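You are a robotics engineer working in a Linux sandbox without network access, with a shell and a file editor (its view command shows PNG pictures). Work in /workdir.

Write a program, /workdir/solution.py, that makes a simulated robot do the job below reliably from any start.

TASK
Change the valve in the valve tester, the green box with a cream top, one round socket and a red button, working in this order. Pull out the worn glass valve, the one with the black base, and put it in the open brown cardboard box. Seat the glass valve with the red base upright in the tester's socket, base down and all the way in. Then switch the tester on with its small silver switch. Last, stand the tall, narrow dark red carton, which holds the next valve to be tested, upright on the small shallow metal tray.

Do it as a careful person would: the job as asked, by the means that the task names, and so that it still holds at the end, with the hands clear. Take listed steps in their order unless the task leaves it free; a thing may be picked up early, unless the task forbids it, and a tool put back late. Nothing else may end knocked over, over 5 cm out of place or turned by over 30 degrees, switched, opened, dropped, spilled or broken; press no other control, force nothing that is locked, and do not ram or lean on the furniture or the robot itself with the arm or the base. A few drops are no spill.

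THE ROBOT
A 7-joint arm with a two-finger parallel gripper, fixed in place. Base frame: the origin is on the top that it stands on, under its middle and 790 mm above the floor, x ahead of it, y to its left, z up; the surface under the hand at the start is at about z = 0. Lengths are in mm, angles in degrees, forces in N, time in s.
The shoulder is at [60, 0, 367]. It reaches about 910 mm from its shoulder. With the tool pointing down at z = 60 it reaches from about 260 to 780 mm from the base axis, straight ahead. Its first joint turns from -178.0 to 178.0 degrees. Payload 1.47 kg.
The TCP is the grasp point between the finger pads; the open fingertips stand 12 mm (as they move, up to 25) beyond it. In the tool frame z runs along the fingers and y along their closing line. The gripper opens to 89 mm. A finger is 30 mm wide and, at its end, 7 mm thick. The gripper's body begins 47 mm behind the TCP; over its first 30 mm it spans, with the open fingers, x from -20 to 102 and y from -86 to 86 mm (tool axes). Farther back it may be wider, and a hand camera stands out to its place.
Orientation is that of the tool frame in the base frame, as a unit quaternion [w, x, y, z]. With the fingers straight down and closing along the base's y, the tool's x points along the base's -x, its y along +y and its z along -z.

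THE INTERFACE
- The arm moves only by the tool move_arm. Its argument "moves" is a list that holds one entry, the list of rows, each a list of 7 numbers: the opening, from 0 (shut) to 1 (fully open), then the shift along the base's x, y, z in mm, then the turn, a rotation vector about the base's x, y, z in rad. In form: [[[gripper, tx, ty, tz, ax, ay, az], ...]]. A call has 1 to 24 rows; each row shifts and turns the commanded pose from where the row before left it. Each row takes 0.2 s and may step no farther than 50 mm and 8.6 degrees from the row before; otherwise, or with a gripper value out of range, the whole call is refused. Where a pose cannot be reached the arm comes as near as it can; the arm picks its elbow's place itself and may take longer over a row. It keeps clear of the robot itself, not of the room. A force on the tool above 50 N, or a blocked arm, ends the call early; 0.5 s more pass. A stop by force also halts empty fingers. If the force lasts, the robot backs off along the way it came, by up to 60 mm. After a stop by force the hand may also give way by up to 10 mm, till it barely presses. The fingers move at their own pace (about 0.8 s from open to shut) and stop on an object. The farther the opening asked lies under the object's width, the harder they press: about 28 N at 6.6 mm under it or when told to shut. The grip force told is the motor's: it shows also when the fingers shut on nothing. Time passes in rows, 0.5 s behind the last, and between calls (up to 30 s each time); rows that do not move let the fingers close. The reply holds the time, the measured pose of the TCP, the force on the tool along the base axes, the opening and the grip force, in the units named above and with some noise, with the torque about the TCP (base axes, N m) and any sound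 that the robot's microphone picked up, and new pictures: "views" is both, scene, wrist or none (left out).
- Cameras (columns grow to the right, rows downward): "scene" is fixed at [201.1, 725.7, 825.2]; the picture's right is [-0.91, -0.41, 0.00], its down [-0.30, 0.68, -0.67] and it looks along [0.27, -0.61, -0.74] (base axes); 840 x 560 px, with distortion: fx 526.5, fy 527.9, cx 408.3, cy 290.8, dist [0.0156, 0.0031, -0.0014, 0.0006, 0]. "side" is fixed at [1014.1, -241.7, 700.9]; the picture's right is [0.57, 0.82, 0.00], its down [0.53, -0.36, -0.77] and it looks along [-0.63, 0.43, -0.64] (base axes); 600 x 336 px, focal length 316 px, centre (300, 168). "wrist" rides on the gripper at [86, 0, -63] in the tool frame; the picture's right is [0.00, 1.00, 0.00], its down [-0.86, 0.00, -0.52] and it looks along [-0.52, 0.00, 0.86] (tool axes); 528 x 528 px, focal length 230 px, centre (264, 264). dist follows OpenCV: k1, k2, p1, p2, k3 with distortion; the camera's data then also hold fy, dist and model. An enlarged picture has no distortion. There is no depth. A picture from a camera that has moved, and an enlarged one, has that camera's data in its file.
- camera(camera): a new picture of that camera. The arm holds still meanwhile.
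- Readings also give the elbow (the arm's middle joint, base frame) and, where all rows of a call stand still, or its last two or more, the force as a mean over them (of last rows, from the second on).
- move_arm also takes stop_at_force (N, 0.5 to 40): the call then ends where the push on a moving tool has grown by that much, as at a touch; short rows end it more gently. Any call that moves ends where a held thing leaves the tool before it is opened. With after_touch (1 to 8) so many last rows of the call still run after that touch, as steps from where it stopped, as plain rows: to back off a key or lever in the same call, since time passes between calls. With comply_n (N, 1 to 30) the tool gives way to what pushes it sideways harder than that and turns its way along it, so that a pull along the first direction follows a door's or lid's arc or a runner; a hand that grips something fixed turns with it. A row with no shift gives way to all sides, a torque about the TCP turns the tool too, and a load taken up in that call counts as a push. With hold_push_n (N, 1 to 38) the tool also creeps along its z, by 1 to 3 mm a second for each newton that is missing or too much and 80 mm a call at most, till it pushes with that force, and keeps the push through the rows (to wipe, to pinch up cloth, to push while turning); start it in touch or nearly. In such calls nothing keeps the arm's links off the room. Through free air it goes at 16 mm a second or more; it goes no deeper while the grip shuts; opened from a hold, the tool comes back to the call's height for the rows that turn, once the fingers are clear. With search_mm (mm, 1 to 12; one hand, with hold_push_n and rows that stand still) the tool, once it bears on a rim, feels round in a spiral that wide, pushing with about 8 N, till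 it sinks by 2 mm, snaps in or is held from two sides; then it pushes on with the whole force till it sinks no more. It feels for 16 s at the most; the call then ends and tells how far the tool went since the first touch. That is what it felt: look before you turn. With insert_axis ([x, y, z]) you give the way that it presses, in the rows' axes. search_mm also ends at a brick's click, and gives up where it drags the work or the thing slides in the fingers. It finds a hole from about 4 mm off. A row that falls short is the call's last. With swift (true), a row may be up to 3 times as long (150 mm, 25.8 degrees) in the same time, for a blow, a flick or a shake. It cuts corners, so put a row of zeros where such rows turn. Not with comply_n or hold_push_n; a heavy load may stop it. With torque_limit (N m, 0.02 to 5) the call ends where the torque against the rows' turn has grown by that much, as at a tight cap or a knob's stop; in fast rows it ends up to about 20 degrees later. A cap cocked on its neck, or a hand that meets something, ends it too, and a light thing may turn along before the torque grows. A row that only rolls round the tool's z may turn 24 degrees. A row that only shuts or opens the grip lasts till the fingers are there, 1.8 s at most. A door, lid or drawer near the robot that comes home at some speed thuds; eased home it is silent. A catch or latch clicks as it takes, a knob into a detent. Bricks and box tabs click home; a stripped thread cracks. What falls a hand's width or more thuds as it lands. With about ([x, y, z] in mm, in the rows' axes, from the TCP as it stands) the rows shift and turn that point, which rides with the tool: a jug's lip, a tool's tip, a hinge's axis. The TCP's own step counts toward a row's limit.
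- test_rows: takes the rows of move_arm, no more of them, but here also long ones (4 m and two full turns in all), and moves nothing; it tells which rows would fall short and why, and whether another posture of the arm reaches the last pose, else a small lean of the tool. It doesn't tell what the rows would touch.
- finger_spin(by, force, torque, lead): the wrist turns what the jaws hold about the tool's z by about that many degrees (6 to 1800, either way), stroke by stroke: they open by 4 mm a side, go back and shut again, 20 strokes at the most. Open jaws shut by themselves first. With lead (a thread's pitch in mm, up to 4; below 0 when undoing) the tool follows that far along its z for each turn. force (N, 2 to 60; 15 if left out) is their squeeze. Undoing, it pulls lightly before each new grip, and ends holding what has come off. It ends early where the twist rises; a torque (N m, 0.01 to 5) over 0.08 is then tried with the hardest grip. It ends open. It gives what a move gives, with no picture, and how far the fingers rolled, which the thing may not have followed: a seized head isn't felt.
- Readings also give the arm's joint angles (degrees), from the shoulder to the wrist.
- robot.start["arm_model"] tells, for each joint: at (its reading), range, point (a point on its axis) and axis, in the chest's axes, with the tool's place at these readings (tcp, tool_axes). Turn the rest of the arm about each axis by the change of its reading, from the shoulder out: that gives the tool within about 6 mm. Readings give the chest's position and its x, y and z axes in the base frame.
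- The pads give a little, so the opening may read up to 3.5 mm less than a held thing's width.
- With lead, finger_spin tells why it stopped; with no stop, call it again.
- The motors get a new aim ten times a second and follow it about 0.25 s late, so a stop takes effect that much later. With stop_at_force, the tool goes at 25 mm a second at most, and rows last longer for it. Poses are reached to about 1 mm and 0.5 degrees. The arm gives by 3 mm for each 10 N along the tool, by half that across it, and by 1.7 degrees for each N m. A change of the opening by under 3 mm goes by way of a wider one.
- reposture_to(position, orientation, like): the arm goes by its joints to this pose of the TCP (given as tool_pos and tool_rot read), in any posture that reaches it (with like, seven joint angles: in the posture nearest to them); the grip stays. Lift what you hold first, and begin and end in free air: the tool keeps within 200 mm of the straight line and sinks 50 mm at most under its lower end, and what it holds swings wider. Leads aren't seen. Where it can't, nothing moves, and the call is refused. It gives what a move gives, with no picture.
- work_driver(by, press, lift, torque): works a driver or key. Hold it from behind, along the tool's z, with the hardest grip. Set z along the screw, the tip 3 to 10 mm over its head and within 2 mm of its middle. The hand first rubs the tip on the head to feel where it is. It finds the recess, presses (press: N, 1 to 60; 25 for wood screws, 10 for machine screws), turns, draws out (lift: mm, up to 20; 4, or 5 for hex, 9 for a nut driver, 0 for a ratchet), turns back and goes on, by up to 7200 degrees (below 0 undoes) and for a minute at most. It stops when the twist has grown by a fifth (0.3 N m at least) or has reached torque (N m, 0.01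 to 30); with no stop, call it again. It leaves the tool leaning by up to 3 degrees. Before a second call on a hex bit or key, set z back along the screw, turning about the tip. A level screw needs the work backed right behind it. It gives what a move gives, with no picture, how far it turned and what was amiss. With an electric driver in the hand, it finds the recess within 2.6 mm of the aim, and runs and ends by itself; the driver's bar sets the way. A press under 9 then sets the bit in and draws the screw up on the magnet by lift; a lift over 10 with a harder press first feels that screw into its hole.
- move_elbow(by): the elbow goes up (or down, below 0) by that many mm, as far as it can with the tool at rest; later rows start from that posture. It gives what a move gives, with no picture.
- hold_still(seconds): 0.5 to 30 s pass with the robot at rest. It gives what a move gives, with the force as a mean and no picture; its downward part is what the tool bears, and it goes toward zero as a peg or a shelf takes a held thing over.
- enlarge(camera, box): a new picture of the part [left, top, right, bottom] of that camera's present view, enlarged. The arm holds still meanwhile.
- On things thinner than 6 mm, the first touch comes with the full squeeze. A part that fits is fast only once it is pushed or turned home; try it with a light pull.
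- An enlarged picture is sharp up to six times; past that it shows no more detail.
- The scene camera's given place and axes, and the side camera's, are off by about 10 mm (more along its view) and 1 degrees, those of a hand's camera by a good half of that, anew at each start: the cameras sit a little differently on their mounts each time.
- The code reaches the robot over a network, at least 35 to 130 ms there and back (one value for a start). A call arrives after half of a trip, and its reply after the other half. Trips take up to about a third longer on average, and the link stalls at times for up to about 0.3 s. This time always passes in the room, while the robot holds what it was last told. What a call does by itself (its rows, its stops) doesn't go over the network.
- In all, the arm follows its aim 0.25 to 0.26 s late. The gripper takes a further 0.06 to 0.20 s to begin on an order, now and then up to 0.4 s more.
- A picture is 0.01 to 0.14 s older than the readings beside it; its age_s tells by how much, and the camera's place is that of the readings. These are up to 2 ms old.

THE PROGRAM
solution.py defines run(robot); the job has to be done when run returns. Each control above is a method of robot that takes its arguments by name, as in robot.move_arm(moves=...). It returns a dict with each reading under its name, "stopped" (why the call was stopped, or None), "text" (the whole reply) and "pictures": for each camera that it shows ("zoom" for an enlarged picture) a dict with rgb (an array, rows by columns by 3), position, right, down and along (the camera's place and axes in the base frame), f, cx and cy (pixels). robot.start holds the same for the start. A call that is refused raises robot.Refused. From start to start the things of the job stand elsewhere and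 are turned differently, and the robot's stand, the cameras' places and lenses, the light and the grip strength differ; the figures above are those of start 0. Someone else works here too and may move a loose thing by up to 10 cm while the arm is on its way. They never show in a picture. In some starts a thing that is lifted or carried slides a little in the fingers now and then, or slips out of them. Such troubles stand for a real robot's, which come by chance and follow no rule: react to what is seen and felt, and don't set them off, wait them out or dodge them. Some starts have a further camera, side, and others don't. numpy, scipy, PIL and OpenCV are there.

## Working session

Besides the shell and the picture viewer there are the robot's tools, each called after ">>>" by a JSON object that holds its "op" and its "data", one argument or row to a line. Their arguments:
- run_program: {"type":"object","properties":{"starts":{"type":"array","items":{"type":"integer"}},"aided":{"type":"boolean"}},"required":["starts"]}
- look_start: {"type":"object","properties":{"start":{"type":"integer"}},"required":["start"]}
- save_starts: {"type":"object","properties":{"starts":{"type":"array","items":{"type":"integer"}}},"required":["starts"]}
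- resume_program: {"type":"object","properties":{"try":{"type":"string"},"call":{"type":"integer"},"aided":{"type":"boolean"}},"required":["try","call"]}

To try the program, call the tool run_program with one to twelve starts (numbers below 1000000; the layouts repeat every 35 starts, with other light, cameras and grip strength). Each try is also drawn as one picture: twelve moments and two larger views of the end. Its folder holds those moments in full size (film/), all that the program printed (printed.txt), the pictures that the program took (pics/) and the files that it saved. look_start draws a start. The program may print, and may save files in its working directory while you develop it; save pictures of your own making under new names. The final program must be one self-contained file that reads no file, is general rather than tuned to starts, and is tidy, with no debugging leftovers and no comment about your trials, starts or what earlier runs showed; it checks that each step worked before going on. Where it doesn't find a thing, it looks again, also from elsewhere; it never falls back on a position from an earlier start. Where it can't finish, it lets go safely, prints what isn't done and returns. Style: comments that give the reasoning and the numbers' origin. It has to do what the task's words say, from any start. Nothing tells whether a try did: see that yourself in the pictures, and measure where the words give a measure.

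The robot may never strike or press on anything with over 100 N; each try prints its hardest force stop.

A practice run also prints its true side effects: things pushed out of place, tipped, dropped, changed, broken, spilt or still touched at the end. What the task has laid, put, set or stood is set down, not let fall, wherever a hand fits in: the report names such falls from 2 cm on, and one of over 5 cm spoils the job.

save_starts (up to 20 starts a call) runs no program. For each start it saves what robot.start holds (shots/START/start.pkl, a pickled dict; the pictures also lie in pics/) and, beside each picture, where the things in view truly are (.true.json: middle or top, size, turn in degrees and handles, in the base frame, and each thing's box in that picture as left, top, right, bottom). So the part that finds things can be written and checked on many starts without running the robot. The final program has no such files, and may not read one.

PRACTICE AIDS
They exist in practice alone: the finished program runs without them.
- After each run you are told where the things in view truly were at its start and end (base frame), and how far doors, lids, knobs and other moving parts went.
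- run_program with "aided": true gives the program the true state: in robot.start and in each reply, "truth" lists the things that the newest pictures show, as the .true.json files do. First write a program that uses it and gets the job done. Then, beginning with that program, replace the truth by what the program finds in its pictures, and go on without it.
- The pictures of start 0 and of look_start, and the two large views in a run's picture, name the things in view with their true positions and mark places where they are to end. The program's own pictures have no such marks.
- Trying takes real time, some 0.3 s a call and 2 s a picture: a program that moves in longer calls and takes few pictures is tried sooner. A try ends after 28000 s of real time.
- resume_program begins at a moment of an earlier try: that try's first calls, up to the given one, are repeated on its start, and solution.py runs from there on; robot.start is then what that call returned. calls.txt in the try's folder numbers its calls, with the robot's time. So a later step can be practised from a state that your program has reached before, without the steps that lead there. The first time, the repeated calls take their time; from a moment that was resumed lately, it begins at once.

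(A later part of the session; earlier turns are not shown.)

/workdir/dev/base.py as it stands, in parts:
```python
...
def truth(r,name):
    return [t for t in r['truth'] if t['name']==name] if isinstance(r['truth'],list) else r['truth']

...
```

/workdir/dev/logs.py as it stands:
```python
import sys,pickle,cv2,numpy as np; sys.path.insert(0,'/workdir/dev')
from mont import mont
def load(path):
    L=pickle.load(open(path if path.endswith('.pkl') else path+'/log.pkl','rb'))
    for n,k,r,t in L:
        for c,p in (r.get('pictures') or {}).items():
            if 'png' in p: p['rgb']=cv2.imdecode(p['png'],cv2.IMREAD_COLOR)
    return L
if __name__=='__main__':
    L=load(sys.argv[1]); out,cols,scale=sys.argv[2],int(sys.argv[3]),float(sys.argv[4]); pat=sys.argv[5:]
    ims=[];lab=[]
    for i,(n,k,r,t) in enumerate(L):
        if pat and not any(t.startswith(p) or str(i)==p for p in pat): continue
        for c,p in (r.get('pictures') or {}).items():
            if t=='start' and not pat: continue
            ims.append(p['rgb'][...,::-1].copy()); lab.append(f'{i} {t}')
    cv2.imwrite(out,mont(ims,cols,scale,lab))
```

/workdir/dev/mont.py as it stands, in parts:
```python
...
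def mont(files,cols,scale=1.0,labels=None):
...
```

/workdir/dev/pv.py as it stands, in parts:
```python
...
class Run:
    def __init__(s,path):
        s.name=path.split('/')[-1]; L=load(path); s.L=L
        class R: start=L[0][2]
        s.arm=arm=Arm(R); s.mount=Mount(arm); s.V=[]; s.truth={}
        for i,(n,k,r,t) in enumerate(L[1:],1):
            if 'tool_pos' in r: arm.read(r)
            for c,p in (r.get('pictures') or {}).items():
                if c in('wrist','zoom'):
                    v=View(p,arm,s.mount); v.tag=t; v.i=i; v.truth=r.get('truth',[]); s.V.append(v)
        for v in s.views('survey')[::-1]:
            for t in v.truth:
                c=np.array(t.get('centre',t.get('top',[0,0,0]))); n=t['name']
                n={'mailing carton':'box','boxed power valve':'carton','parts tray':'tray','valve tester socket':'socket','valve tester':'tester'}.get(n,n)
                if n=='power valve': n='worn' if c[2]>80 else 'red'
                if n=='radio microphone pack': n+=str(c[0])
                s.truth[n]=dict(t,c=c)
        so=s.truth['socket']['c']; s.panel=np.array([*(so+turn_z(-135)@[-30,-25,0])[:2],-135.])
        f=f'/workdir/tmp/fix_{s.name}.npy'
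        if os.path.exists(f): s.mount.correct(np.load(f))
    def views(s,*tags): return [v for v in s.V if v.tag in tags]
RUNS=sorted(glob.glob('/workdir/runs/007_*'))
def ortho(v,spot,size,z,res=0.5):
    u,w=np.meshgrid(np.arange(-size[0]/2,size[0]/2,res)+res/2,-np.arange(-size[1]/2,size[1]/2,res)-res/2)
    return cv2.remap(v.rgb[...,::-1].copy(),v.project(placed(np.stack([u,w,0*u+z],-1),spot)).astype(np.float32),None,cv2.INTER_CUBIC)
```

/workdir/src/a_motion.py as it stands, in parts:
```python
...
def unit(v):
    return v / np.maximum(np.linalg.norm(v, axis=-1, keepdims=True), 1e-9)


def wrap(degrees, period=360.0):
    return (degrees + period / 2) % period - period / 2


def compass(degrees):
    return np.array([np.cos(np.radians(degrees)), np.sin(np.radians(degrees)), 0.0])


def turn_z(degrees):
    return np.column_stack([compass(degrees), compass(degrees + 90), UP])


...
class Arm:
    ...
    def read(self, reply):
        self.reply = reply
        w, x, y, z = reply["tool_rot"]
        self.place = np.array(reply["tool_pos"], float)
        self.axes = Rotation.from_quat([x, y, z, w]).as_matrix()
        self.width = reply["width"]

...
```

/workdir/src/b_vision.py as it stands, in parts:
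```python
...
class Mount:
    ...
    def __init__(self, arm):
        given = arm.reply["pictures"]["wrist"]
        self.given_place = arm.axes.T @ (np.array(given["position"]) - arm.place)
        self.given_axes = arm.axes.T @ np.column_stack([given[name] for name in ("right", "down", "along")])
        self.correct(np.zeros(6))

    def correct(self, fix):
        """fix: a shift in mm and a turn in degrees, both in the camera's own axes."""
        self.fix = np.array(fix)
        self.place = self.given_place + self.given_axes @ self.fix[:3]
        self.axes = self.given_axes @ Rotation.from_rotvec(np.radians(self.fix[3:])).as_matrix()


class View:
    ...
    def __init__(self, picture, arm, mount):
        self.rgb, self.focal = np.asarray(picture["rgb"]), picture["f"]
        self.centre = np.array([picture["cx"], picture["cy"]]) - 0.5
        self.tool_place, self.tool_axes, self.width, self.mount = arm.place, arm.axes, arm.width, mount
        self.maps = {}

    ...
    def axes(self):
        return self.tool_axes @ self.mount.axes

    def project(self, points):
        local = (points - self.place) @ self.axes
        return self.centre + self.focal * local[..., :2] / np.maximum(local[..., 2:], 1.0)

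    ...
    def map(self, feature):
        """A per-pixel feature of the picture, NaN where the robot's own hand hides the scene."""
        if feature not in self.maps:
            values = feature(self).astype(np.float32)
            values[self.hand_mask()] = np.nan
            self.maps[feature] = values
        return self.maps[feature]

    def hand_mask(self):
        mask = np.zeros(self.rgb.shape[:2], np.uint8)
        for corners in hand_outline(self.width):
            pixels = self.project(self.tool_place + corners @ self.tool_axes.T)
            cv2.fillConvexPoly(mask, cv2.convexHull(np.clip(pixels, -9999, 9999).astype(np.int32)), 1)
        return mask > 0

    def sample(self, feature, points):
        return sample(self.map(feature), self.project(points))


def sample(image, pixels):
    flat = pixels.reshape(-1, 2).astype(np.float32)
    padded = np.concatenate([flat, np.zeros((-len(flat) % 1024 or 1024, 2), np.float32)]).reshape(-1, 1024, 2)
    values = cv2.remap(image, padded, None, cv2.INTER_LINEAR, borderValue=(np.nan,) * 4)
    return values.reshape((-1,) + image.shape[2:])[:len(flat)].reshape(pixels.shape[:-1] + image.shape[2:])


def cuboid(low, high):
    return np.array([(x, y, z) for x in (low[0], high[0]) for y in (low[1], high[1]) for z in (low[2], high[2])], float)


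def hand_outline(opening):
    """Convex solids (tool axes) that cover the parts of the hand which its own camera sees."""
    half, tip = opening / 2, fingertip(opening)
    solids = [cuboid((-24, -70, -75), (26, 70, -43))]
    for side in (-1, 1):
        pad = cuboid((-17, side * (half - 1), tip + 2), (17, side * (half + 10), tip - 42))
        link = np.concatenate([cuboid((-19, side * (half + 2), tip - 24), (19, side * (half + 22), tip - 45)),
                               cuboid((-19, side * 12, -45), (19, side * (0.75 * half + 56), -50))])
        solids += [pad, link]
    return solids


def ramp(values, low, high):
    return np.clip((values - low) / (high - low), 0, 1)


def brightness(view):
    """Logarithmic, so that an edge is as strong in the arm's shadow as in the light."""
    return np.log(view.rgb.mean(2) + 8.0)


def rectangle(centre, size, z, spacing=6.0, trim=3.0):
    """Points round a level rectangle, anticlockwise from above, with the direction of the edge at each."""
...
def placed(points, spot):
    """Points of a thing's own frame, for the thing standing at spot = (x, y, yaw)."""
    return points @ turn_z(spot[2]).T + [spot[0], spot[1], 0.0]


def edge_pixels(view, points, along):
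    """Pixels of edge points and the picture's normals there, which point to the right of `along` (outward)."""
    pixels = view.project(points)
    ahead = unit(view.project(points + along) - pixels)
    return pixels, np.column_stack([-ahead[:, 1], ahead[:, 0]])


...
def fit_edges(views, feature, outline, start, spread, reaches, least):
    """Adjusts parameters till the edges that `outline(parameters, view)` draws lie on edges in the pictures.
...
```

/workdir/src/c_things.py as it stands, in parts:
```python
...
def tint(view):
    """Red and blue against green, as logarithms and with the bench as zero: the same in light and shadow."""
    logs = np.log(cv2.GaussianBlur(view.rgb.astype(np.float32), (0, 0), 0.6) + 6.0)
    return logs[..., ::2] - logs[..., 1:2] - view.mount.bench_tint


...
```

View /workdir/tmp/m1.png

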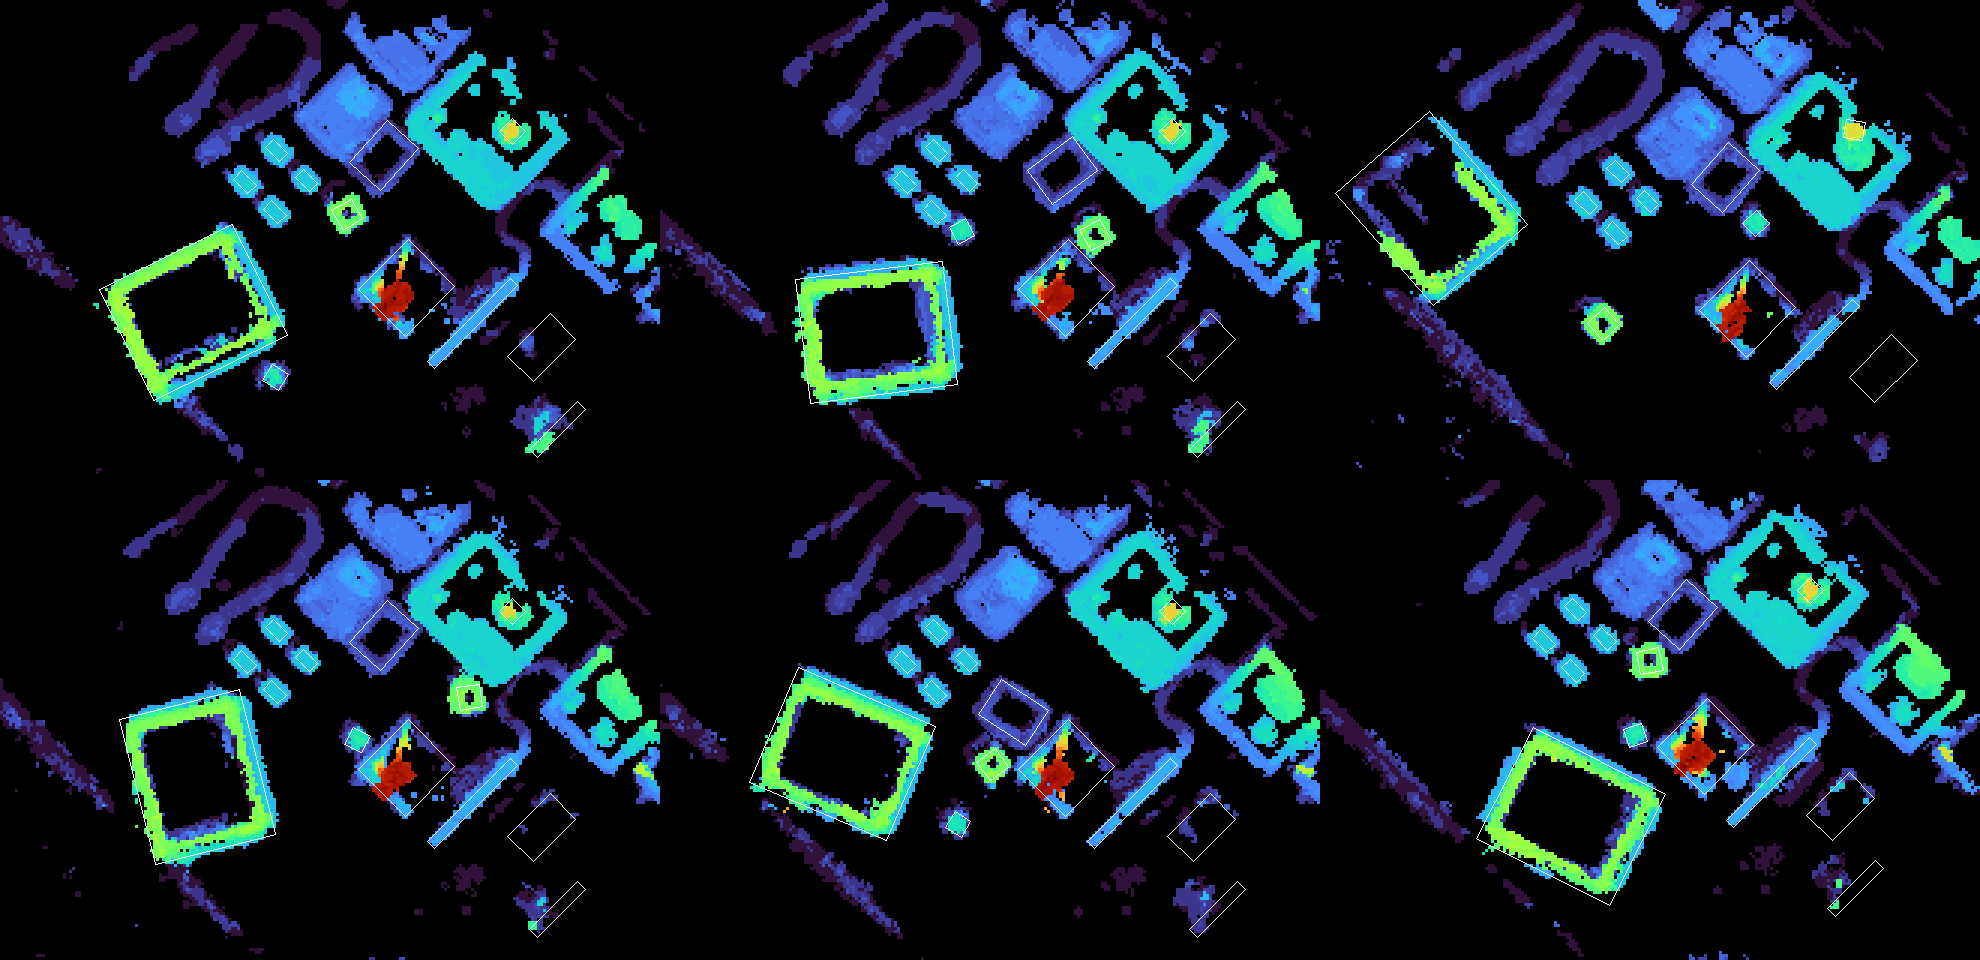

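```bash
cd /workdir && cat >> dev/pv.py <<'E'
def bench(r):
    r.mount.bench_tint=np.zeros(2)
    g=np.stack(np.meshgrid(np.arange(300,750,10.),np.arange(0,550,10.),[0.]),-1).reshape(-1,3)
    r.mount.bench_tint=np.nanmedian(np.concatenate([sample(tint(v).astype(np.float32),v.project(g)) for v in r.views('survey')]),0)
def show(m,lo=0,hi=1): 
    im=cv2.cvtColor((ramp(np.nan_to_num(m),lo,hi)*255).astype(np.uint8),cv2.COLOR_GRAY2BGR); im[np.isnan(m)]=(90,0,0); return im
def bgr(v,gain=1): return cv2.convertScaleAbs(v.rgb[...,::-1].copy(),alpha=gain)
def dots(im,px,col=(0,255,0)):
    for p in px: cv2.circle(im,(int(p[0]*4),int(p[1]*4)),5,col,-1,cv2.LINE_AA,2)
    return im
def tr(v,name,near):
    c=[t for t in v.truth if t['name']==name]; return min(c,key=lambda t:np.linalg.norm(np.array(t['centre'])-near)) if c else None
E
cat > dev/t_red0.py <<'E'
from pv import *
def redness(v): t=v.map(tint); return t[...,0]-1.5*np.abs(t[...,1])
ims=[];im2=[]
for path in (RUNS[0],RUNS[4]):
    r=Run(path); bench(r)
    for v in r.views('hoverz_red','grippedz_red','over_socketz'):
        t=tr(v,'power valve',v.tool_place); c=np.array(t['centre'])-[0,0,40.5]
        ring=np.array([15.5*compass(a) for a in range(0,360,15)])
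        ims.append(bgr(v,2)); im2.append(dots(dots(show(v.map(redness),0,1.3),v.project(c+ring)),v.project(c+ring+[0,0,20]),(0,255,255)))
cv2.imwrite('/workdir/tmp/m1.png',mont(ims+im2,6,0.6))
E
cd dev && python3 t_red0.py
```

```text
(no output)
```

View /workdir/tmp/m1.png

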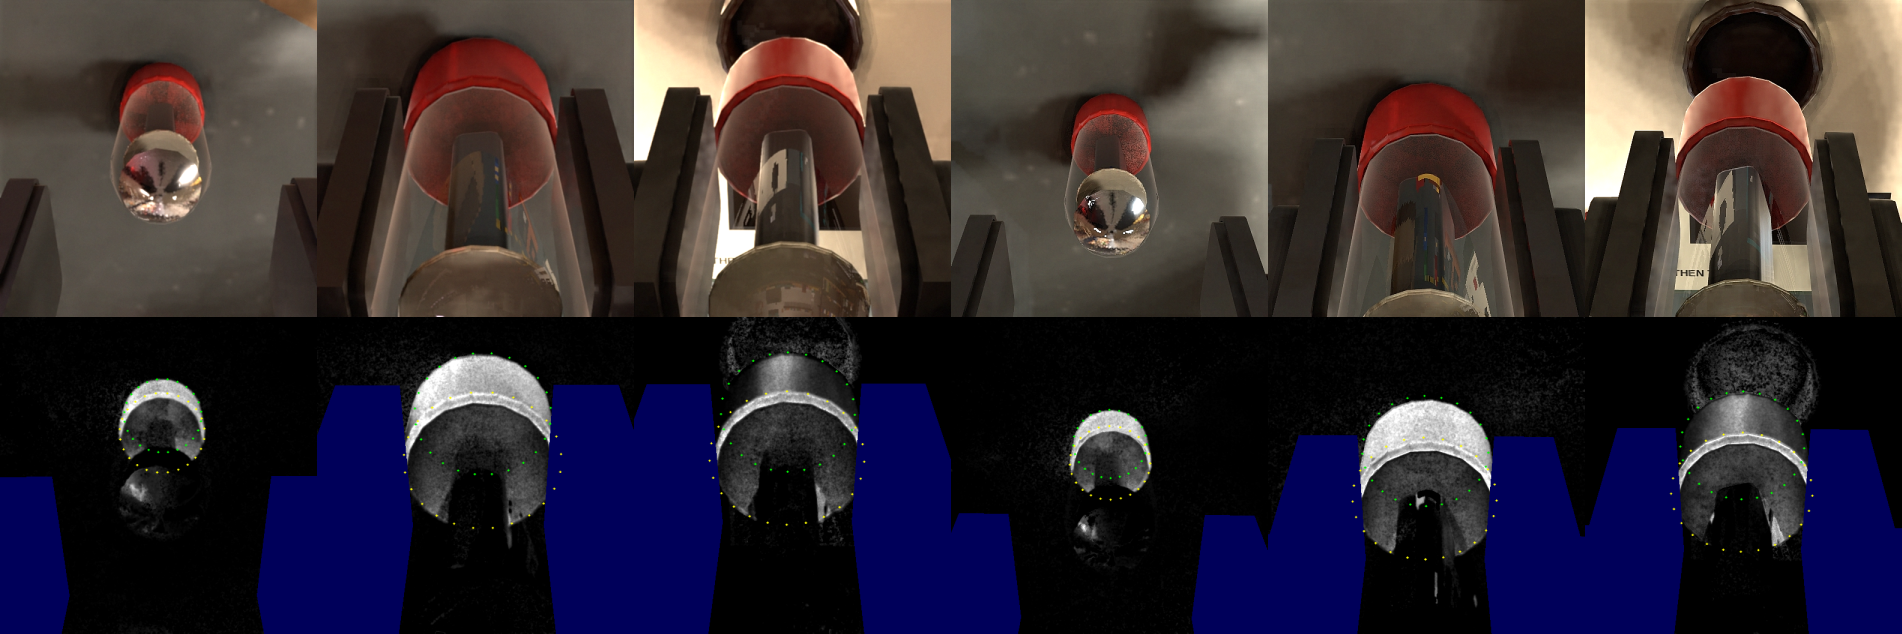

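```bash
cd /workdir && cat > dev/t_box0.py <<'E'
from pv import *
ims=[];im2=[]
r=Run(RUNS[3]); bench(r); b=r.truth['box']; sp=[*b['c'][:2],b['yaw']]
def grid(im,res,step):
    h,w=im.shape[:2]
    for k in range(-8,9):
        x=int(w/2+k*step/res); cv2.line(im,(x,0),(x,8),(0,255,255)); cv2.line(im,(x,h//2-3),(x,h//2+3),(0,255,255)); y=int(h/2+k*step/res); cv2.line(im,(0,y),(8,y),(0,255,255)); cv2.line(im,(w//2-3,y),(w//2+3,y),(0,255,255))
    return cv2.convertScaleAbs(im,alpha=1.6)
V=r.views('survey')
for v in (V[2],V[4],V[7],r.views('over_box')[0]): ims.append(grid(ortho(v,sp,(300,250),100,0.625),.625,20))
for path,ks in ((RUNS[3],(2,9)),(RUNS[4],(3,))):
    r=Run(path); bench(r); b=r.truth['tray']; sp=[*b['c'][:2],b['yaw']]; V=r.views('survey')
    for v in [V[k] for k in ks]+r.views('over_tray','after_carton')[:len(ks)]+(r.views('see_carton') if len(ks)==1 else []): im2.append(grid(ortho(v,sp,(150,125),14,0.3125),.3125,10))
cv2.imwrite('/workdir/tmp/m1.png',mont(ims+im2,4,0.8))
E
cd dev && python3 t_box0.py && echo ok
```

```text
ok
```

View /workdir/tmp/m1.png

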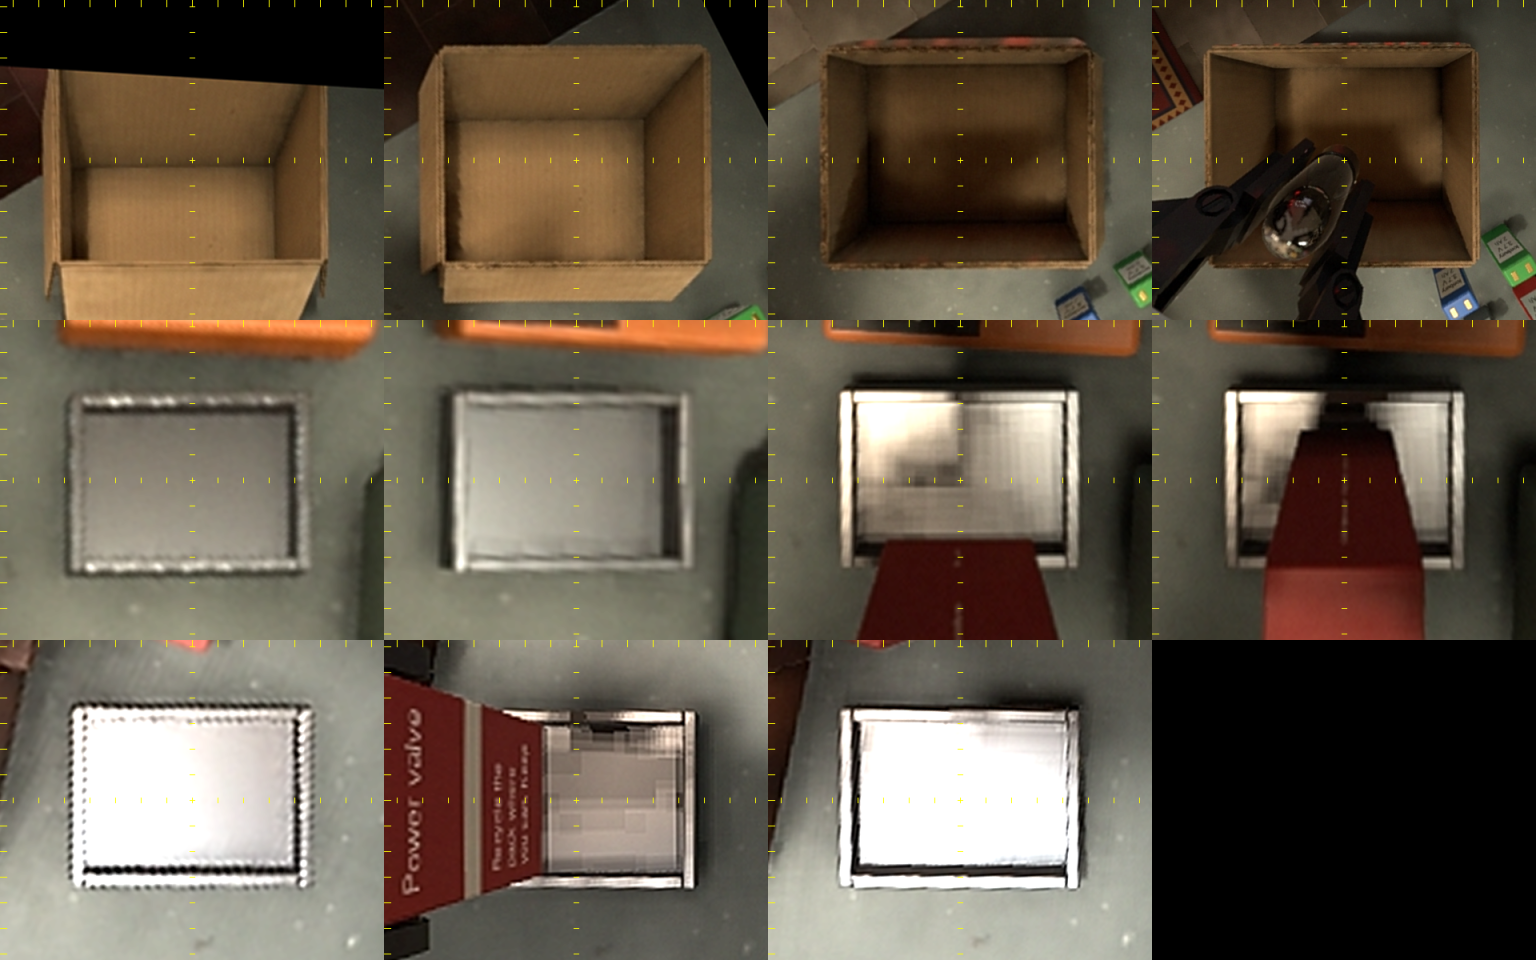

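```bash
cd /workdir && python3 - <<'E'
s=open('src/b_vision.py').read()
s=s.replace("pad = cuboid((-17, side * (half - 1), tip + 2)","pad = cuboid((-17, side * (half + 1.5), tip + 2)")
s=s.replace("""        self.tool_place, self.tool_axes, self.width, self.mount = arm.place, arm.axes, arm.width, mount
""","""        self.tool_place, self.tool_axes, self.mount = arm.place, arm.axes, mount
        self.hidden = hand_outline(arm.width)
""").replace("for corners in hand_outline(self.width):","for corners in self.hidden:")
s=s.replace("        self.correct(np.zeros(6))\n","        self.correct(np.zeros(6))\n        self.bench_tint = np.zeros(2)\n")
open('src/b_vision.py','w').write(s)
E
cat >> src/c_things.py <<'E'


# ---------------------------------------------------------------- the things of the job

def redness(view):
    """1 on red paint. Wood, card and orange plastic lack blue against green and so drop out."""
    red, blue = view.map(tint).transpose(2, 0, 1)
    return ramp(red - 1.5 * np.abs(blue), 0.2, 0.45)


def blush(view):
    """Redness in plain grey levels, for edges: it holds in glare, and dark parts bring no noise into it."""
    red, green, blue = cv2.GaussianBlur(view.rgb.astype(np.float32), (0, 0), 0.7).transpose(2, 0, 1)
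    red, blue = red / np.exp(view.mount.bench_tint[0]), blue / np.exp(view.mount.bench_tint[1])
    return (red - green - 1.5 * np.maximum(green - blue, 0)) / 40


def cardboard(view):
    """1 on brown card, whose tint is about (0.25, -0.27), and up to (0.4, -0.45) deep inside the box."""
    red, blue = view.map(tint).transpose(2, 0, 1)
    return ramp(red, 0.05, 0.2) * ramp(-blue, 0.08, 0.22) * ramp(np.abs(red + blue + 0.03), 0.26, 0.14)


def light(view):
    """1 on the palest tenth of the picture, as the cream panel is, and 0 on the bench or anything darker."""
    level = brightness(view)
    return ramp(level - np.median(level[:350]), 0.2, 0.7)


def coloured(view):
    return ramp(np.linalg.norm(view.map(tint), axis=2), 0.1, 0.2)


def patch(centre, size, z, spacing=4.0):
    xs, ys = (np.linspace(c - s / 2, c + s / 2, int(s / spacing) + 1) for c, s in zip(centre, size))
    return np.stack(np.meshgrid(xs, ys, [z]), -1).reshape(-1, 3)


def circle(radius, z, angles=range(0, 360, 15)):
    """Points of a level circle, with the anticlockwise direction at each."""
    return np.array([radius * compass(a) + z * UP for a in angles]), np.array([compass(a + 90) for a in angles])


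class Plan:
    """The pictures laid onto level planes, to score a thing's look at every place of a stretch of bench at once."""

    CELL = 3.0

    def __init__(self, views, low, high):
        self.views, self.layers = views, {}
        self.grid = np.stack(np.meshgrid(*(np.arange(a, b, self.CELL) for a, b in zip(low, high)), indexing="ij"), -1)
        self.yaw = 0.0

    def layer(self, feature, z):
        if (feature, z) not in self.layers:
            points = np.dstack([self.grid, np.full(self.grid.shape[:2], z)])
            values = np.array([view.sample(feature, points) for view in self.views])
            seen = np.isfinite(values).sum(0)
            self.layers[feature, z] = np.where(seen > 0, np.nansum(values, 0) / np.maximum(seen, 1), np.nan)
        return self.layers[feature, z]

    def mean(self, feature, points):
        """For a thing at each place and at self.yaw: the feature's mean over these points of its own frame."""
        layer = self.layer(feature, points[0, 2]).astype(np.float32)
        cells = np.rint(placed(points, (0, 0, self.yaw))[:, :2] / self.CELL).astype(int)
        reach = np.abs(cells).max()
        kernel = np.zeros((2 * reach + 1,) * 2, np.float32)
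        np.add.at(kernel, tuple((cells + reach).T), 1 / len(cells))
        total, seen = (cv2.filter2D(image, -1, kernel, borderType=cv2.BORDER_CONSTANT)
                       for image in (np.nan_to_num(layer), np.float32(np.isfinite(layer))))
        return np.where(seen > 0.4, total / np.maximum(seen, 0.4), np.nan)

    def best(self, score, yaws, count=4):
        """The likeliest few spots (x, y, yaw), at least 30 mm apart, with their scores."""
        scores = []
        for self.yaw in yaws:
            scores.append(np.nan_to_num(score(self.mean)))
        turn, top = np.argmax(scores, 0), np.max(scores, 0)
        for _ in range(count):
            cell = np.unravel_index(top.argmax(), top.shape)
            yield np.array([*self.grid[cell], yaws[turn[cell]]]), top[cell]
            top[np.linalg.norm(self.grid - self.grid[cell], axis=2) < 30] = 0


class Thing:
    """Something of known shape. `foot` is the middle of its underside and `axes` its own frame, z up."""

    feature, least, yaws = None, 0.15, [0]

    def __init__(self, foot, axes):
        self.foot, self.axes = np.array(foot, float), np.array(axes, float)

    @property
    def yaw(self):
        return np.degrees(np.arctan2(self.axes[1, 0], self.axes[0, 0]))

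    @property
    def tilt(self):
        return np.degrees(np.arccos(np.clip(self.axes[2, 2], -1, 1)))

    def at(self, points):
        return self.foot + np.asarray(points, float) @ self.axes.T

    def corners(self, margin=0.0):
        x, y, z = self.size
        return cuboid((-x / 2 - margin, -y / 2 - margin, -margin), (x / 2 + margin, y / 2 + margin, z + margin))

    def blocks(self):
        return [(self.at([0, 0, self.size[2] / 2]), self.axes, self.size)]

    def silhouette(self, view, corners, spacing):
        ring = corners[cv2.convexHull(np.float32(view.project(self.at(corners))), clockwise=True, returnPoints=False)[:, 0]]
        points, along = [], []
        for a, b in zip(ring, np.roll(ring, -1, 0)):
            shares = np.linspace(0.08, 0.92, max(2, int(np.linalg.norm(b - a) / spacing)))
            points += [a + share * (b - a) for share in shares]
            along += [unit(b - a)] * len(shares)
        return np.array(points), np.array(along)

    def fitted(self, views, spread=(8, 8, 0.01, 0.01, 0.01, 8), frame=np.eye(3), reach=7.0):
        """A copy moved onto the edges in these pictures, and the share of its outline that was borne out.

        `spread` is the play (mm, degrees) along and about the axes of `frame`; `reach` is in mm.
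        """
        def moved(change):
            turn = Rotation.from_rotvec(frame @ np.radians(change[3:])).as_matrix()
            return type(self)(self.foot + frame @ change[:3], turn @ self.axes)

        edges = {view: self.edges(view) for view in views}

        def outline(change, view):
            thing, (points, along) = moved(change), edges[view]
            return edge_pixels(view, thing.at(points), along @ thing.axes.T)

        pixels = reach * max(view.focal / np.linalg.norm(self.foot - view.place) for view in views)
        reaches = np.maximum(pixels * np.array([1, 0.6, 0.3, 0.15]), 2.0)
        change, share = fit_edges(views, type(self).feature, outline, np.zeros(6), np.array(spread), reaches, self.least)
        return moved(change), share


class Tester(Thing):
    """Its frame: the middle of the panel, x to the right and y to the back for someone reading the panel."""

    name, size, feature, yaws = "valve tester", (200, 170, 60), brightness, range(0, 360, 6)
    SOCKET, SWITCH = np.array([30, 25, 64.0]), np.array([-70, -40, 60.0])
    DISPLAY = patch((45, -45), (60, 14), 60, 2)

    @staticmethod
    def score(mean):
        panel = np.concatenate([patch((-45, 30), (85, 85), 60, 8), patch((0, -68), (170, 10), 60, 8),
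                                patch((78, 25), (20, 90), 60, 8)])
        return (mean(light, panel) * (1 - mean(light, rectangle((0, 0), (206, 176), 60)[0]))
                * (1 - mean(light, Tester.DISPLAY)) * mean(redness, patch((-20, -50), (12, 8), 65)))

    def edges(self, view):
        (panel, around), (display, along) = rectangle((0, 0), (190, 160), 60), rectangle((45, -45), (74, 24), 60)
        return np.concatenate([panel, display]), np.concatenate([around, -along])


class Box(Thing):
    name, size, feature, yaws = "cardboard box", (248, 208, 100), cardboard, range(0, 180, 5)
    RIM, FLOOR = (212, 172), 6.0

    @staticmethod
    def score(mean):
        return (mean(cardboard, patch((0, 0), (190, 150), 100, 10)) * mean(cardboard, rectangle((0, 0), (200, 160), 100)[0]) ** 2
                * (1 - mean(cardboard, rectangle((0, 0), (228, 188), 100)[0])))

    def edges(self, view):
        rim = cuboid((-106, -86, 100), (106, 86, 100))[::2]
        points, along = self.silhouette(view, np.concatenate([rim, cuboid((-124, -104, 25), (124, 104, 25))[::2]]), 8)
        return points[points[:, 2] > 99], along[points[:, 2] > 99]

    def blocks(self):
        """Four thin walls, and round their lower part the flaps that hang outside."""
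        walls = []
        for side in (-1, 1):
            walls += [((side * 104, 0, 50), (8, 176, 100)), ((0, side * 84, 50), (216, 8, 100)),
                      ((side * 114, 0, 32), (20, 176, 64)), ((0, side * 94, 32), (216, 20, 64))]
        return [(self.at(centre), self.axes, size) for centre, size in walls]


class Tray(Thing):
    name, size, feature, yaws = "metal tray", (94, 70, 14), brightness, range(0, 180, 5)
    FLOOR = 2.0

    @staticmethod
    def score(mean):
        """Its rim shines: on each of the four sides it is brighter than the bench just outside."""
        sides = [mean(brightness, patch(np.multiply(middle, 1.0), size, 14, 3))
                 - mean(brightness, patch(middle + 6 * unit(np.array(middle, float)), size, 14, 3))
                 for middle, size in (((44, 0), (0, 60)), ((-44, 0), (0, 60)), ((0, 32), (84, 0)), ((0, -32), (84, 0)))]
        return np.prod(ramp(np.array(sides), 0, 0.6), 0) ** 0.25 * (1 - mean(coloured, patch((0, 0), (70, 46), 2))) ** 2

    def edges(self, view):
        return rectangle((0, 0), self.size[:2], 14, 3)


class Carton(Thing):
    name, size, feature, yaws = "dark red carton", (38, 38, 95), blush, range(0, 90, 8)

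    @staticmethod
    def score(mean):
        return (mean(redness, patch((0, 0), (30, 30), 95)) * mean(redness, patch((0, 0), (26, 26), 55))
                * mean(redness, patch((0, 0), (26, 26), 10)) * (1 - mean(redness, rectangle((0, 0), (48, 48), 95, 4)[0])))

    def edges(self, view):
        return self.silhouette(view, self.corners(), 2.5)


class RedValve(Thing):
    name, size, feature = "valve with the red base", (31, 31, 81), blush
    least = 0.08

    @staticmethod
    def score(mean):
        return (mean(redness, circle(12, 10)[0]) * (1 - mean(redness, circle(23, 10)[0])) ** 2
                * (1 - mean(redness, patch((0, 0), (12, 12), 55))))

    def edges(self, view):
        """The base's near lower edge, the near foot of the glass, and the base's far upper edge behind the glass."""
        x, y, _ = (view.place - self.foot) @ self.axes
        near = np.degrees(np.arctan2(y, x))
        lower, foot = circle(15, 0, near + np.arange(-75, 76, 5)), circle(13.4, 20, near + np.arange(-70, 71, 5))
        far = circle(15, 20, near + np.r_[70:150:5, 215:295:5])
        return np.concatenate([lower[0], foot[0], far[0]]), np.concatenate([lower[1], -foot[1], far[1]])
E
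cat > dev/t_find.py <<'E'
from pv import *
np.set_printoptions(precision=2)
for path in RUNS+['/workdir/runs/006_start13','/workdir/runs/006_start3']:
    r=Run(path); bench(r); V=r.views('survey'); print(r.name)
    r.truth['tester']=dict(c=np.array([*r.panel[:2],0]),yaw=-135)
    for K,n,per in ((Tester,'tester',360),(Box,'box',180),(Tray,'tray',180),(Carton,'carton',90),(RedValve,'red',1e-3)):
        t=time.time(); C=list(Plan(V,(100,-350),(1000,850)).best(K.score,K.yaws,3)); t1=time.time()-t; T=r.truth[n]; o=''
        for sp,sc in C:
            th,sh=K([*sp[:2],0],turn_z(sp[2])).fitted(V)
            o+=' | %.2f sh %.2f err %s %.1f'%(sc,sh,(th.foot-T['c'])[:2].round(1),wrap(th.yaw-T['yaw'],per))
        print('  %-7s %.1fs'%(n,t1),o)
E
cd dev && python3 t_find.py
```

```text
007_start1
  tester  7.6s  | 0.87 sh 0.66 err [-0.2  1.8] -0.1 | 0.26 sh 0.07 err [-167.   202.5] -78.4 | 0.26 sh 0.16 err [-63.2  39.9] -89.6
  box     3.2s  | 0.58 sh 0.71 err [0.1 8.3] -0.0 | 0.36 sh 0.65 err [-26.5  17.6] -89.9 | 0.34 sh 0.44 err [ 16.  -24.5] -0.2
  tray    7.3s  | 0.72 sh 0.53 err [204.8 -74.8] 86.7 | 0.55 sh 0.30 err [261.9 -17.6] 82.4 | 0.51 sh 0.27 err [238.2  24.9] -3.3
  carton  1.2s  | 0.63 sh 0.89 err [ 0.5 -0.5] 1.0 | 0.14 sh 0.04 err [-191.1  588.9] 13.4 | 0.12 sh 0.03 err [-235.2  557.9] -31.2
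  red     0.3s  | 0.83 sh 0.21 err [501.3 224.5] 0.0 | 0.66 sh 0.68 err [-1.9  1.8] 0.0 | 0.42 sh 0.42 err [  73.  -469.3] -0.0
007_start11
  tester  6.0s  | 0.90 sh 0.92 err [0.5 0.2] 0.4 | 0.31 sh 0.12 err [-214.1   65.1] -92.3 | 0.29 sh 0.12 err [-106.7  100.1] 82.5
  box     2.9s  | 0.56 sh 0.62 err [2.4 2.1] 0.4 | 0.34 sh 0.34 err [  6.1 -28. ] -0.0 | 0.29 sh 0.46 err [-20.4  24.8] -89.9
  tray    5.6s  | 0.81 sh 0.92 err [-1.1  0.4] -0.1 | 0.69 sh 0.49 err [229.9 -44.4] -82.5 | 0.47 sh 0.22 err [286.2  12.3] -86.7
  carton  0.8s  | 0.55 sh 0.78 err [-0.3  0.2] 0.8 | 0.09 sh 0.53 err [ 2.5 -4.1] -0.3 | 0.07 sh 0.02 err [-366.6  769.2] -21.9
  red     0.2s  | 0.82 sh 0.43 err [327.1 328.8] 0.0 | 0.82 sh 0.18 err [260.7 269.8] 0.0 | 0.73 sh 0.75 err [1.3 0.4] 0.0
007_start4
  tester  5.4s  | 0.85 sh 0.82 err [-0.4  1. ] -0.2 | 0.24 sh 0.19 err [-63.2  39. ] -89.2 | 0.22 sh 0.09 err [-53.3  -0.3] -50.6
  box     2.6s  | 0.60 sh 0.65 err [-4.4  5.2] -0.4 | 0.40 sh 0.59 err [23.8  3. ] 89.5 | 0.40 sh 0.32 err [-25.8 -16.2] -3.2
  tray    5.7s  | 0.78 sh 0.94 err [0.6 0.5] 0.2 | 0.59 sh 0.33 err [205.7 -74. ] 87.0 | 0.45 sh 0.30 err [242.4  23.4] -4.7
  carton  0.9s  | 0.72 sh 0.94 err [-0.2  0.2] 0.0 | 0.19 sh 0.06 err [-71.8 512. ] 2.2 | 0.15 sh 0.03 err [-82.4 488.3] -29.4
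  red     0.2s  | 0.87 sh 0.17 err [263.1 510. ] -0.0 | 0.80 sh 0.17 err [213.6 456.8] -0.0 | 0.73 sh 0.75 err [ 0.9 -1. ] -0.0
007_start5
  tester  7.0s  | 0.87 sh 0.95 err [0.5 0.5] 0.2 | 0.30 sh 0.09 err [-180.3   65.5] -174.2 | 0.28 sh 0.33 err [-62.2 -61.2] 0.2
  box     3.3s  | 0.61 sh 0.68 err [-1.8  1.8] 0.3 | 0.38 sh 0.35 err [-18.4 -18.7] -89.8 | 0.37 sh 0.51 err [ 22.5 -12.2] -90.0
  tray    7.0s  | 0.72 sh 0.45 err [205.1 -74.8] 85.9 | 0.64 sh 0.89 err [-1.3  0.3] 0.2 | 0.51 sh 0.31 err [239.5  23.5] -4.0
  carton  1.0s  | 0.65 sh 0.79 err [ 0.1 -0.3] -0.0 | 0.25 sh 0.05 err [-205.8  823.3] 36.1 | 0.17 sh 0.03 err [-217.3  768.8] 37.6
  red     0.2s  | 0.81 sh 0.19 err [306.8 360.2] 0.0 | 0.80 sh 0.12 err [359.  414.3] 0.0 | 0.61 sh 0.67 err [ 1.5 -1.3] 0.0
007_start7
  tester  7.9s  | 0.88 sh 0.97 err [-0.2  0.3] -0.0 | 0.25 sh 0.10 err [-205.1  215.9] 20.8 | 0.25 sh 0.08 err [-73.9  38.2] -98.8
  box     3.8s  | 0.57 sh 0.91 err [-3.1 -0.7] -0.2 | 0.32 sh 0.42 err [-16.8 -32.5] -0.4 | 0.28 sh 0.58 err [-13.3  25.4] -90.0
  tray    8.0s  | 0.73 sh 0.45 err [ 334.7 -127.7] -12.7 | 0.65 sh 0.87 err [-0.6  0.6] -0.1 | 0.56 sh 0.33 err [367.6 -29.4] 75.8
  carton  1.3s  | 0.63 sh 0.93 err [-0.3 -0.6] 0.9 | 0.09 sh 0.01 err [-333.4  537.6] 12.2 | 0.07 sh 0.22 err [-5.4 13. ] -35.9
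  red     0.2s  | 0.84 sh 0.20 err [508.8 317.9] 0.0 | 0.78 sh 0.17 err [446.2 263.3] 0.0 | 0.56 sh 0.82 err [-0.7  0.1] -0.0
007_start9
  tester  7.1s  | 0.90 sh 0.92 err [ 0.7 -0.5] 0.3 | 0.30 sh 0.13 err [-152.4  194.4] -92.1 | 0.28 sh 0.12 err [-62.5  31.5] -82.8
  box     3.0s  | 0.59 sh 0.68 err [3.8 1.4] 0.0 | 0.30 sh 0.35 err [ 10.5 -26.4] -89.0 | 0.27 sh 0.50 err [26.9 12.2] -89.8
  tray    7.1s  | 0.64 sh 0.38 err [206.3 -75.1] 87.6 | 0.59 sh 0.30 err [239.   22.6] -5.6 | 0.38 sh 0.42 err [ 236.9 -104.5] 87.7
  carton  1.2s  | 0.58 sh 0.98 err [-0.2 -0.3] 0.2 | 0.10 sh 0.35 err [11.9  0.7] -7.7 | 0.06 sh 0.14 err [-559.5   80.3] 39.9
  red     0.3s  | 0.88 sh 0.17 err [335.8 327.3] 0.0 | 0.53 sh 0.55 err [2.3 0.4] -0.0 | 0.37 sh 0.22 err [-429.7  120.6] -0.0
006_start13
  tester  5.3s  | 0.77 sh 0.94 err [-0.2  0.4] 0.0 | 0.31 sh 0.13 err [-221.    46.7] -65.0 | 0.24 sh 0.15 err [-113.4   97.6] 86.6
  box     2.6s  | 0.64 sh 0.82 err [ 2.5 -2.6] -0.5 | 0.33 sh 0.43 err [ 24.4 -21.1] 89.2 | 0.29 sh 0.39 err [-16.3 -24.1] 89.5
  tray    7.2s  | 0.76 sh 0.92 err [-0.8  0.2] -0.1 | 0.54 sh 0.57 err [209.  -77.6] 86.8 | 0.42 sh 0.49 err [  57.1 -272.3] -2.8
  carton  1.0s  | 0.56 sh 0.81 err [-0.3 -0.8] 0.1 | 0.11 sh 0.12 err [-268.2  803.3] -4.3 | 0.08 sh 0.48 err [ 1.  -5.8] 20.7
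  red     0.1s  | 0.77 sh 0.76 err [ 1.5 -1.5] -0.0 | 0.76 sh 0.20 err [247.5 315.5] -0.0 | 0.56 sh 0.00 err [  11. -548.] 0.0
006_start3
  tester  5.2s  | 0.83 sh 0.93 err [-0.1  1.2] -0.2 | 0.28 sh 0.09 err [-237.8  239.3] 60.7 | 0.25 sh 0.05 err [-247.   265.1] 88.8
  box     2.5s  | 0.58 sh 0.86 err [ 1.7 -2.5] -0.6 | 0.43 sh 0.61 err [ 14.8 -27.5] 89.3 | 0.43 sh 0.50 err [-26.2 -14.6] 89.7
  tray    6.4s  | 0.71 sh 0.88 err [-0.4  1.2] -0.5 | 0.48 sh 0.48 err [256.3 -62.5] 29.0 | 0.40 sh 0.33 err [  94.4 -249.6] -60.0
  carton  0.7s  | 0.56 sh 0.92 err [0.2 0.4] -1.8 | 0.31 sh 0.07 err [-84.1 573.8] -20.1 | 0.20 sh 0.02 err [-88.2 608.9] 32.7
  red     0.1s  | 0.84 sh 0.16 err [370.1 600.3] 0.0 | 0.81 sh 0.42 err [327.8 557.2] -0.0 | 0.50 sh 0.00 err [  98. -298.] 0.0
```

```bash
cd /workdir && python3 - <<'E'
s=open('src/c_things.py').read()
s=s.replace("""            seen = np.isfinite(values).sum(0)
            self.layers[feature, z] = np.where(seen > 0, np.nansum(values, 0) / np.maximum(seen, 1), np.nan)
""","""            self.layers[feature, z] = np.float32(np.nansum(values, 0) / np.maximum(np.isfinite(values).sum(0), 1))
""")
s=s.replace("        layer = self.layer(feature, points[0, 2]).astype(np.float32)\n","")
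a=s.index("        total, seen = (cv2.filter2D"); b=s.index("    def best(self")
s=s[:a]+"        return cv2.filter2D(self.layer(feature, points[0, 2]), -1, kernel, borderType=cv2.BORDER_CONSTANT)\n\n"+s[b:]
s=s.replace("scores.append(np.nan_to_num(score(self.mean)))","scores.append(score(self.mean))")
open('src/c_things.py','w').write(s)
E
cat > dev/t_box1.py <<'E'
from pv import *
ims=[]
def warmth(v):
    red, blue = v.map(tint).transpose(2, 0, 1)
    return (red-blue-1.5*np.abs(red+blue+0.03))*2
for path in (RUNS[0],RUNS[2]):
    r=Run(path); bench(r); V=r.views('survey'); b=r.truth['box']
    th,sh=Box(b['c']*[1,1,0],turn_z(b['yaw'])).fitted(V)
    for v in (V[4],V[7],r.views('over_box')[0]):
        px=v.project(th.at(th.edges(v)[0])); c=v.project(th.at([0,0,100])).astype(int); h=110 if v.tag=='survey' else 200; c=np.clip(c,h,528-h)
        for im in (bgr(v,1.7),show(v.map(cardboard))):
            im=cv2.resize(im[c[1]-h:c[1]+h,c[0]-h:c[0]+h],(400,400)); ims.append(dots(im,(px-c+h+.5)*200/h-.5))
    for tag in ('over_box',):
        t2,s2=th.fitted(r.views(tag)); print(th.foot-b['c'],sh,t2.foot-b['c'],s2)
cv2.imwrite('/workdir/tmp/m1.png',mont(ims,6,0.8))
E
cd dev && python3 t_box1.py
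```

```text
[  0.1   8.3 -50. ] 0.7470997679814385 [  1.9   6.  -50. ] 0.5882352941176471
[ -0.2   0.3 -50. ] 0.6104651162790697 [ -2.2   2.2 -50. ] 0.6486486486486487
```

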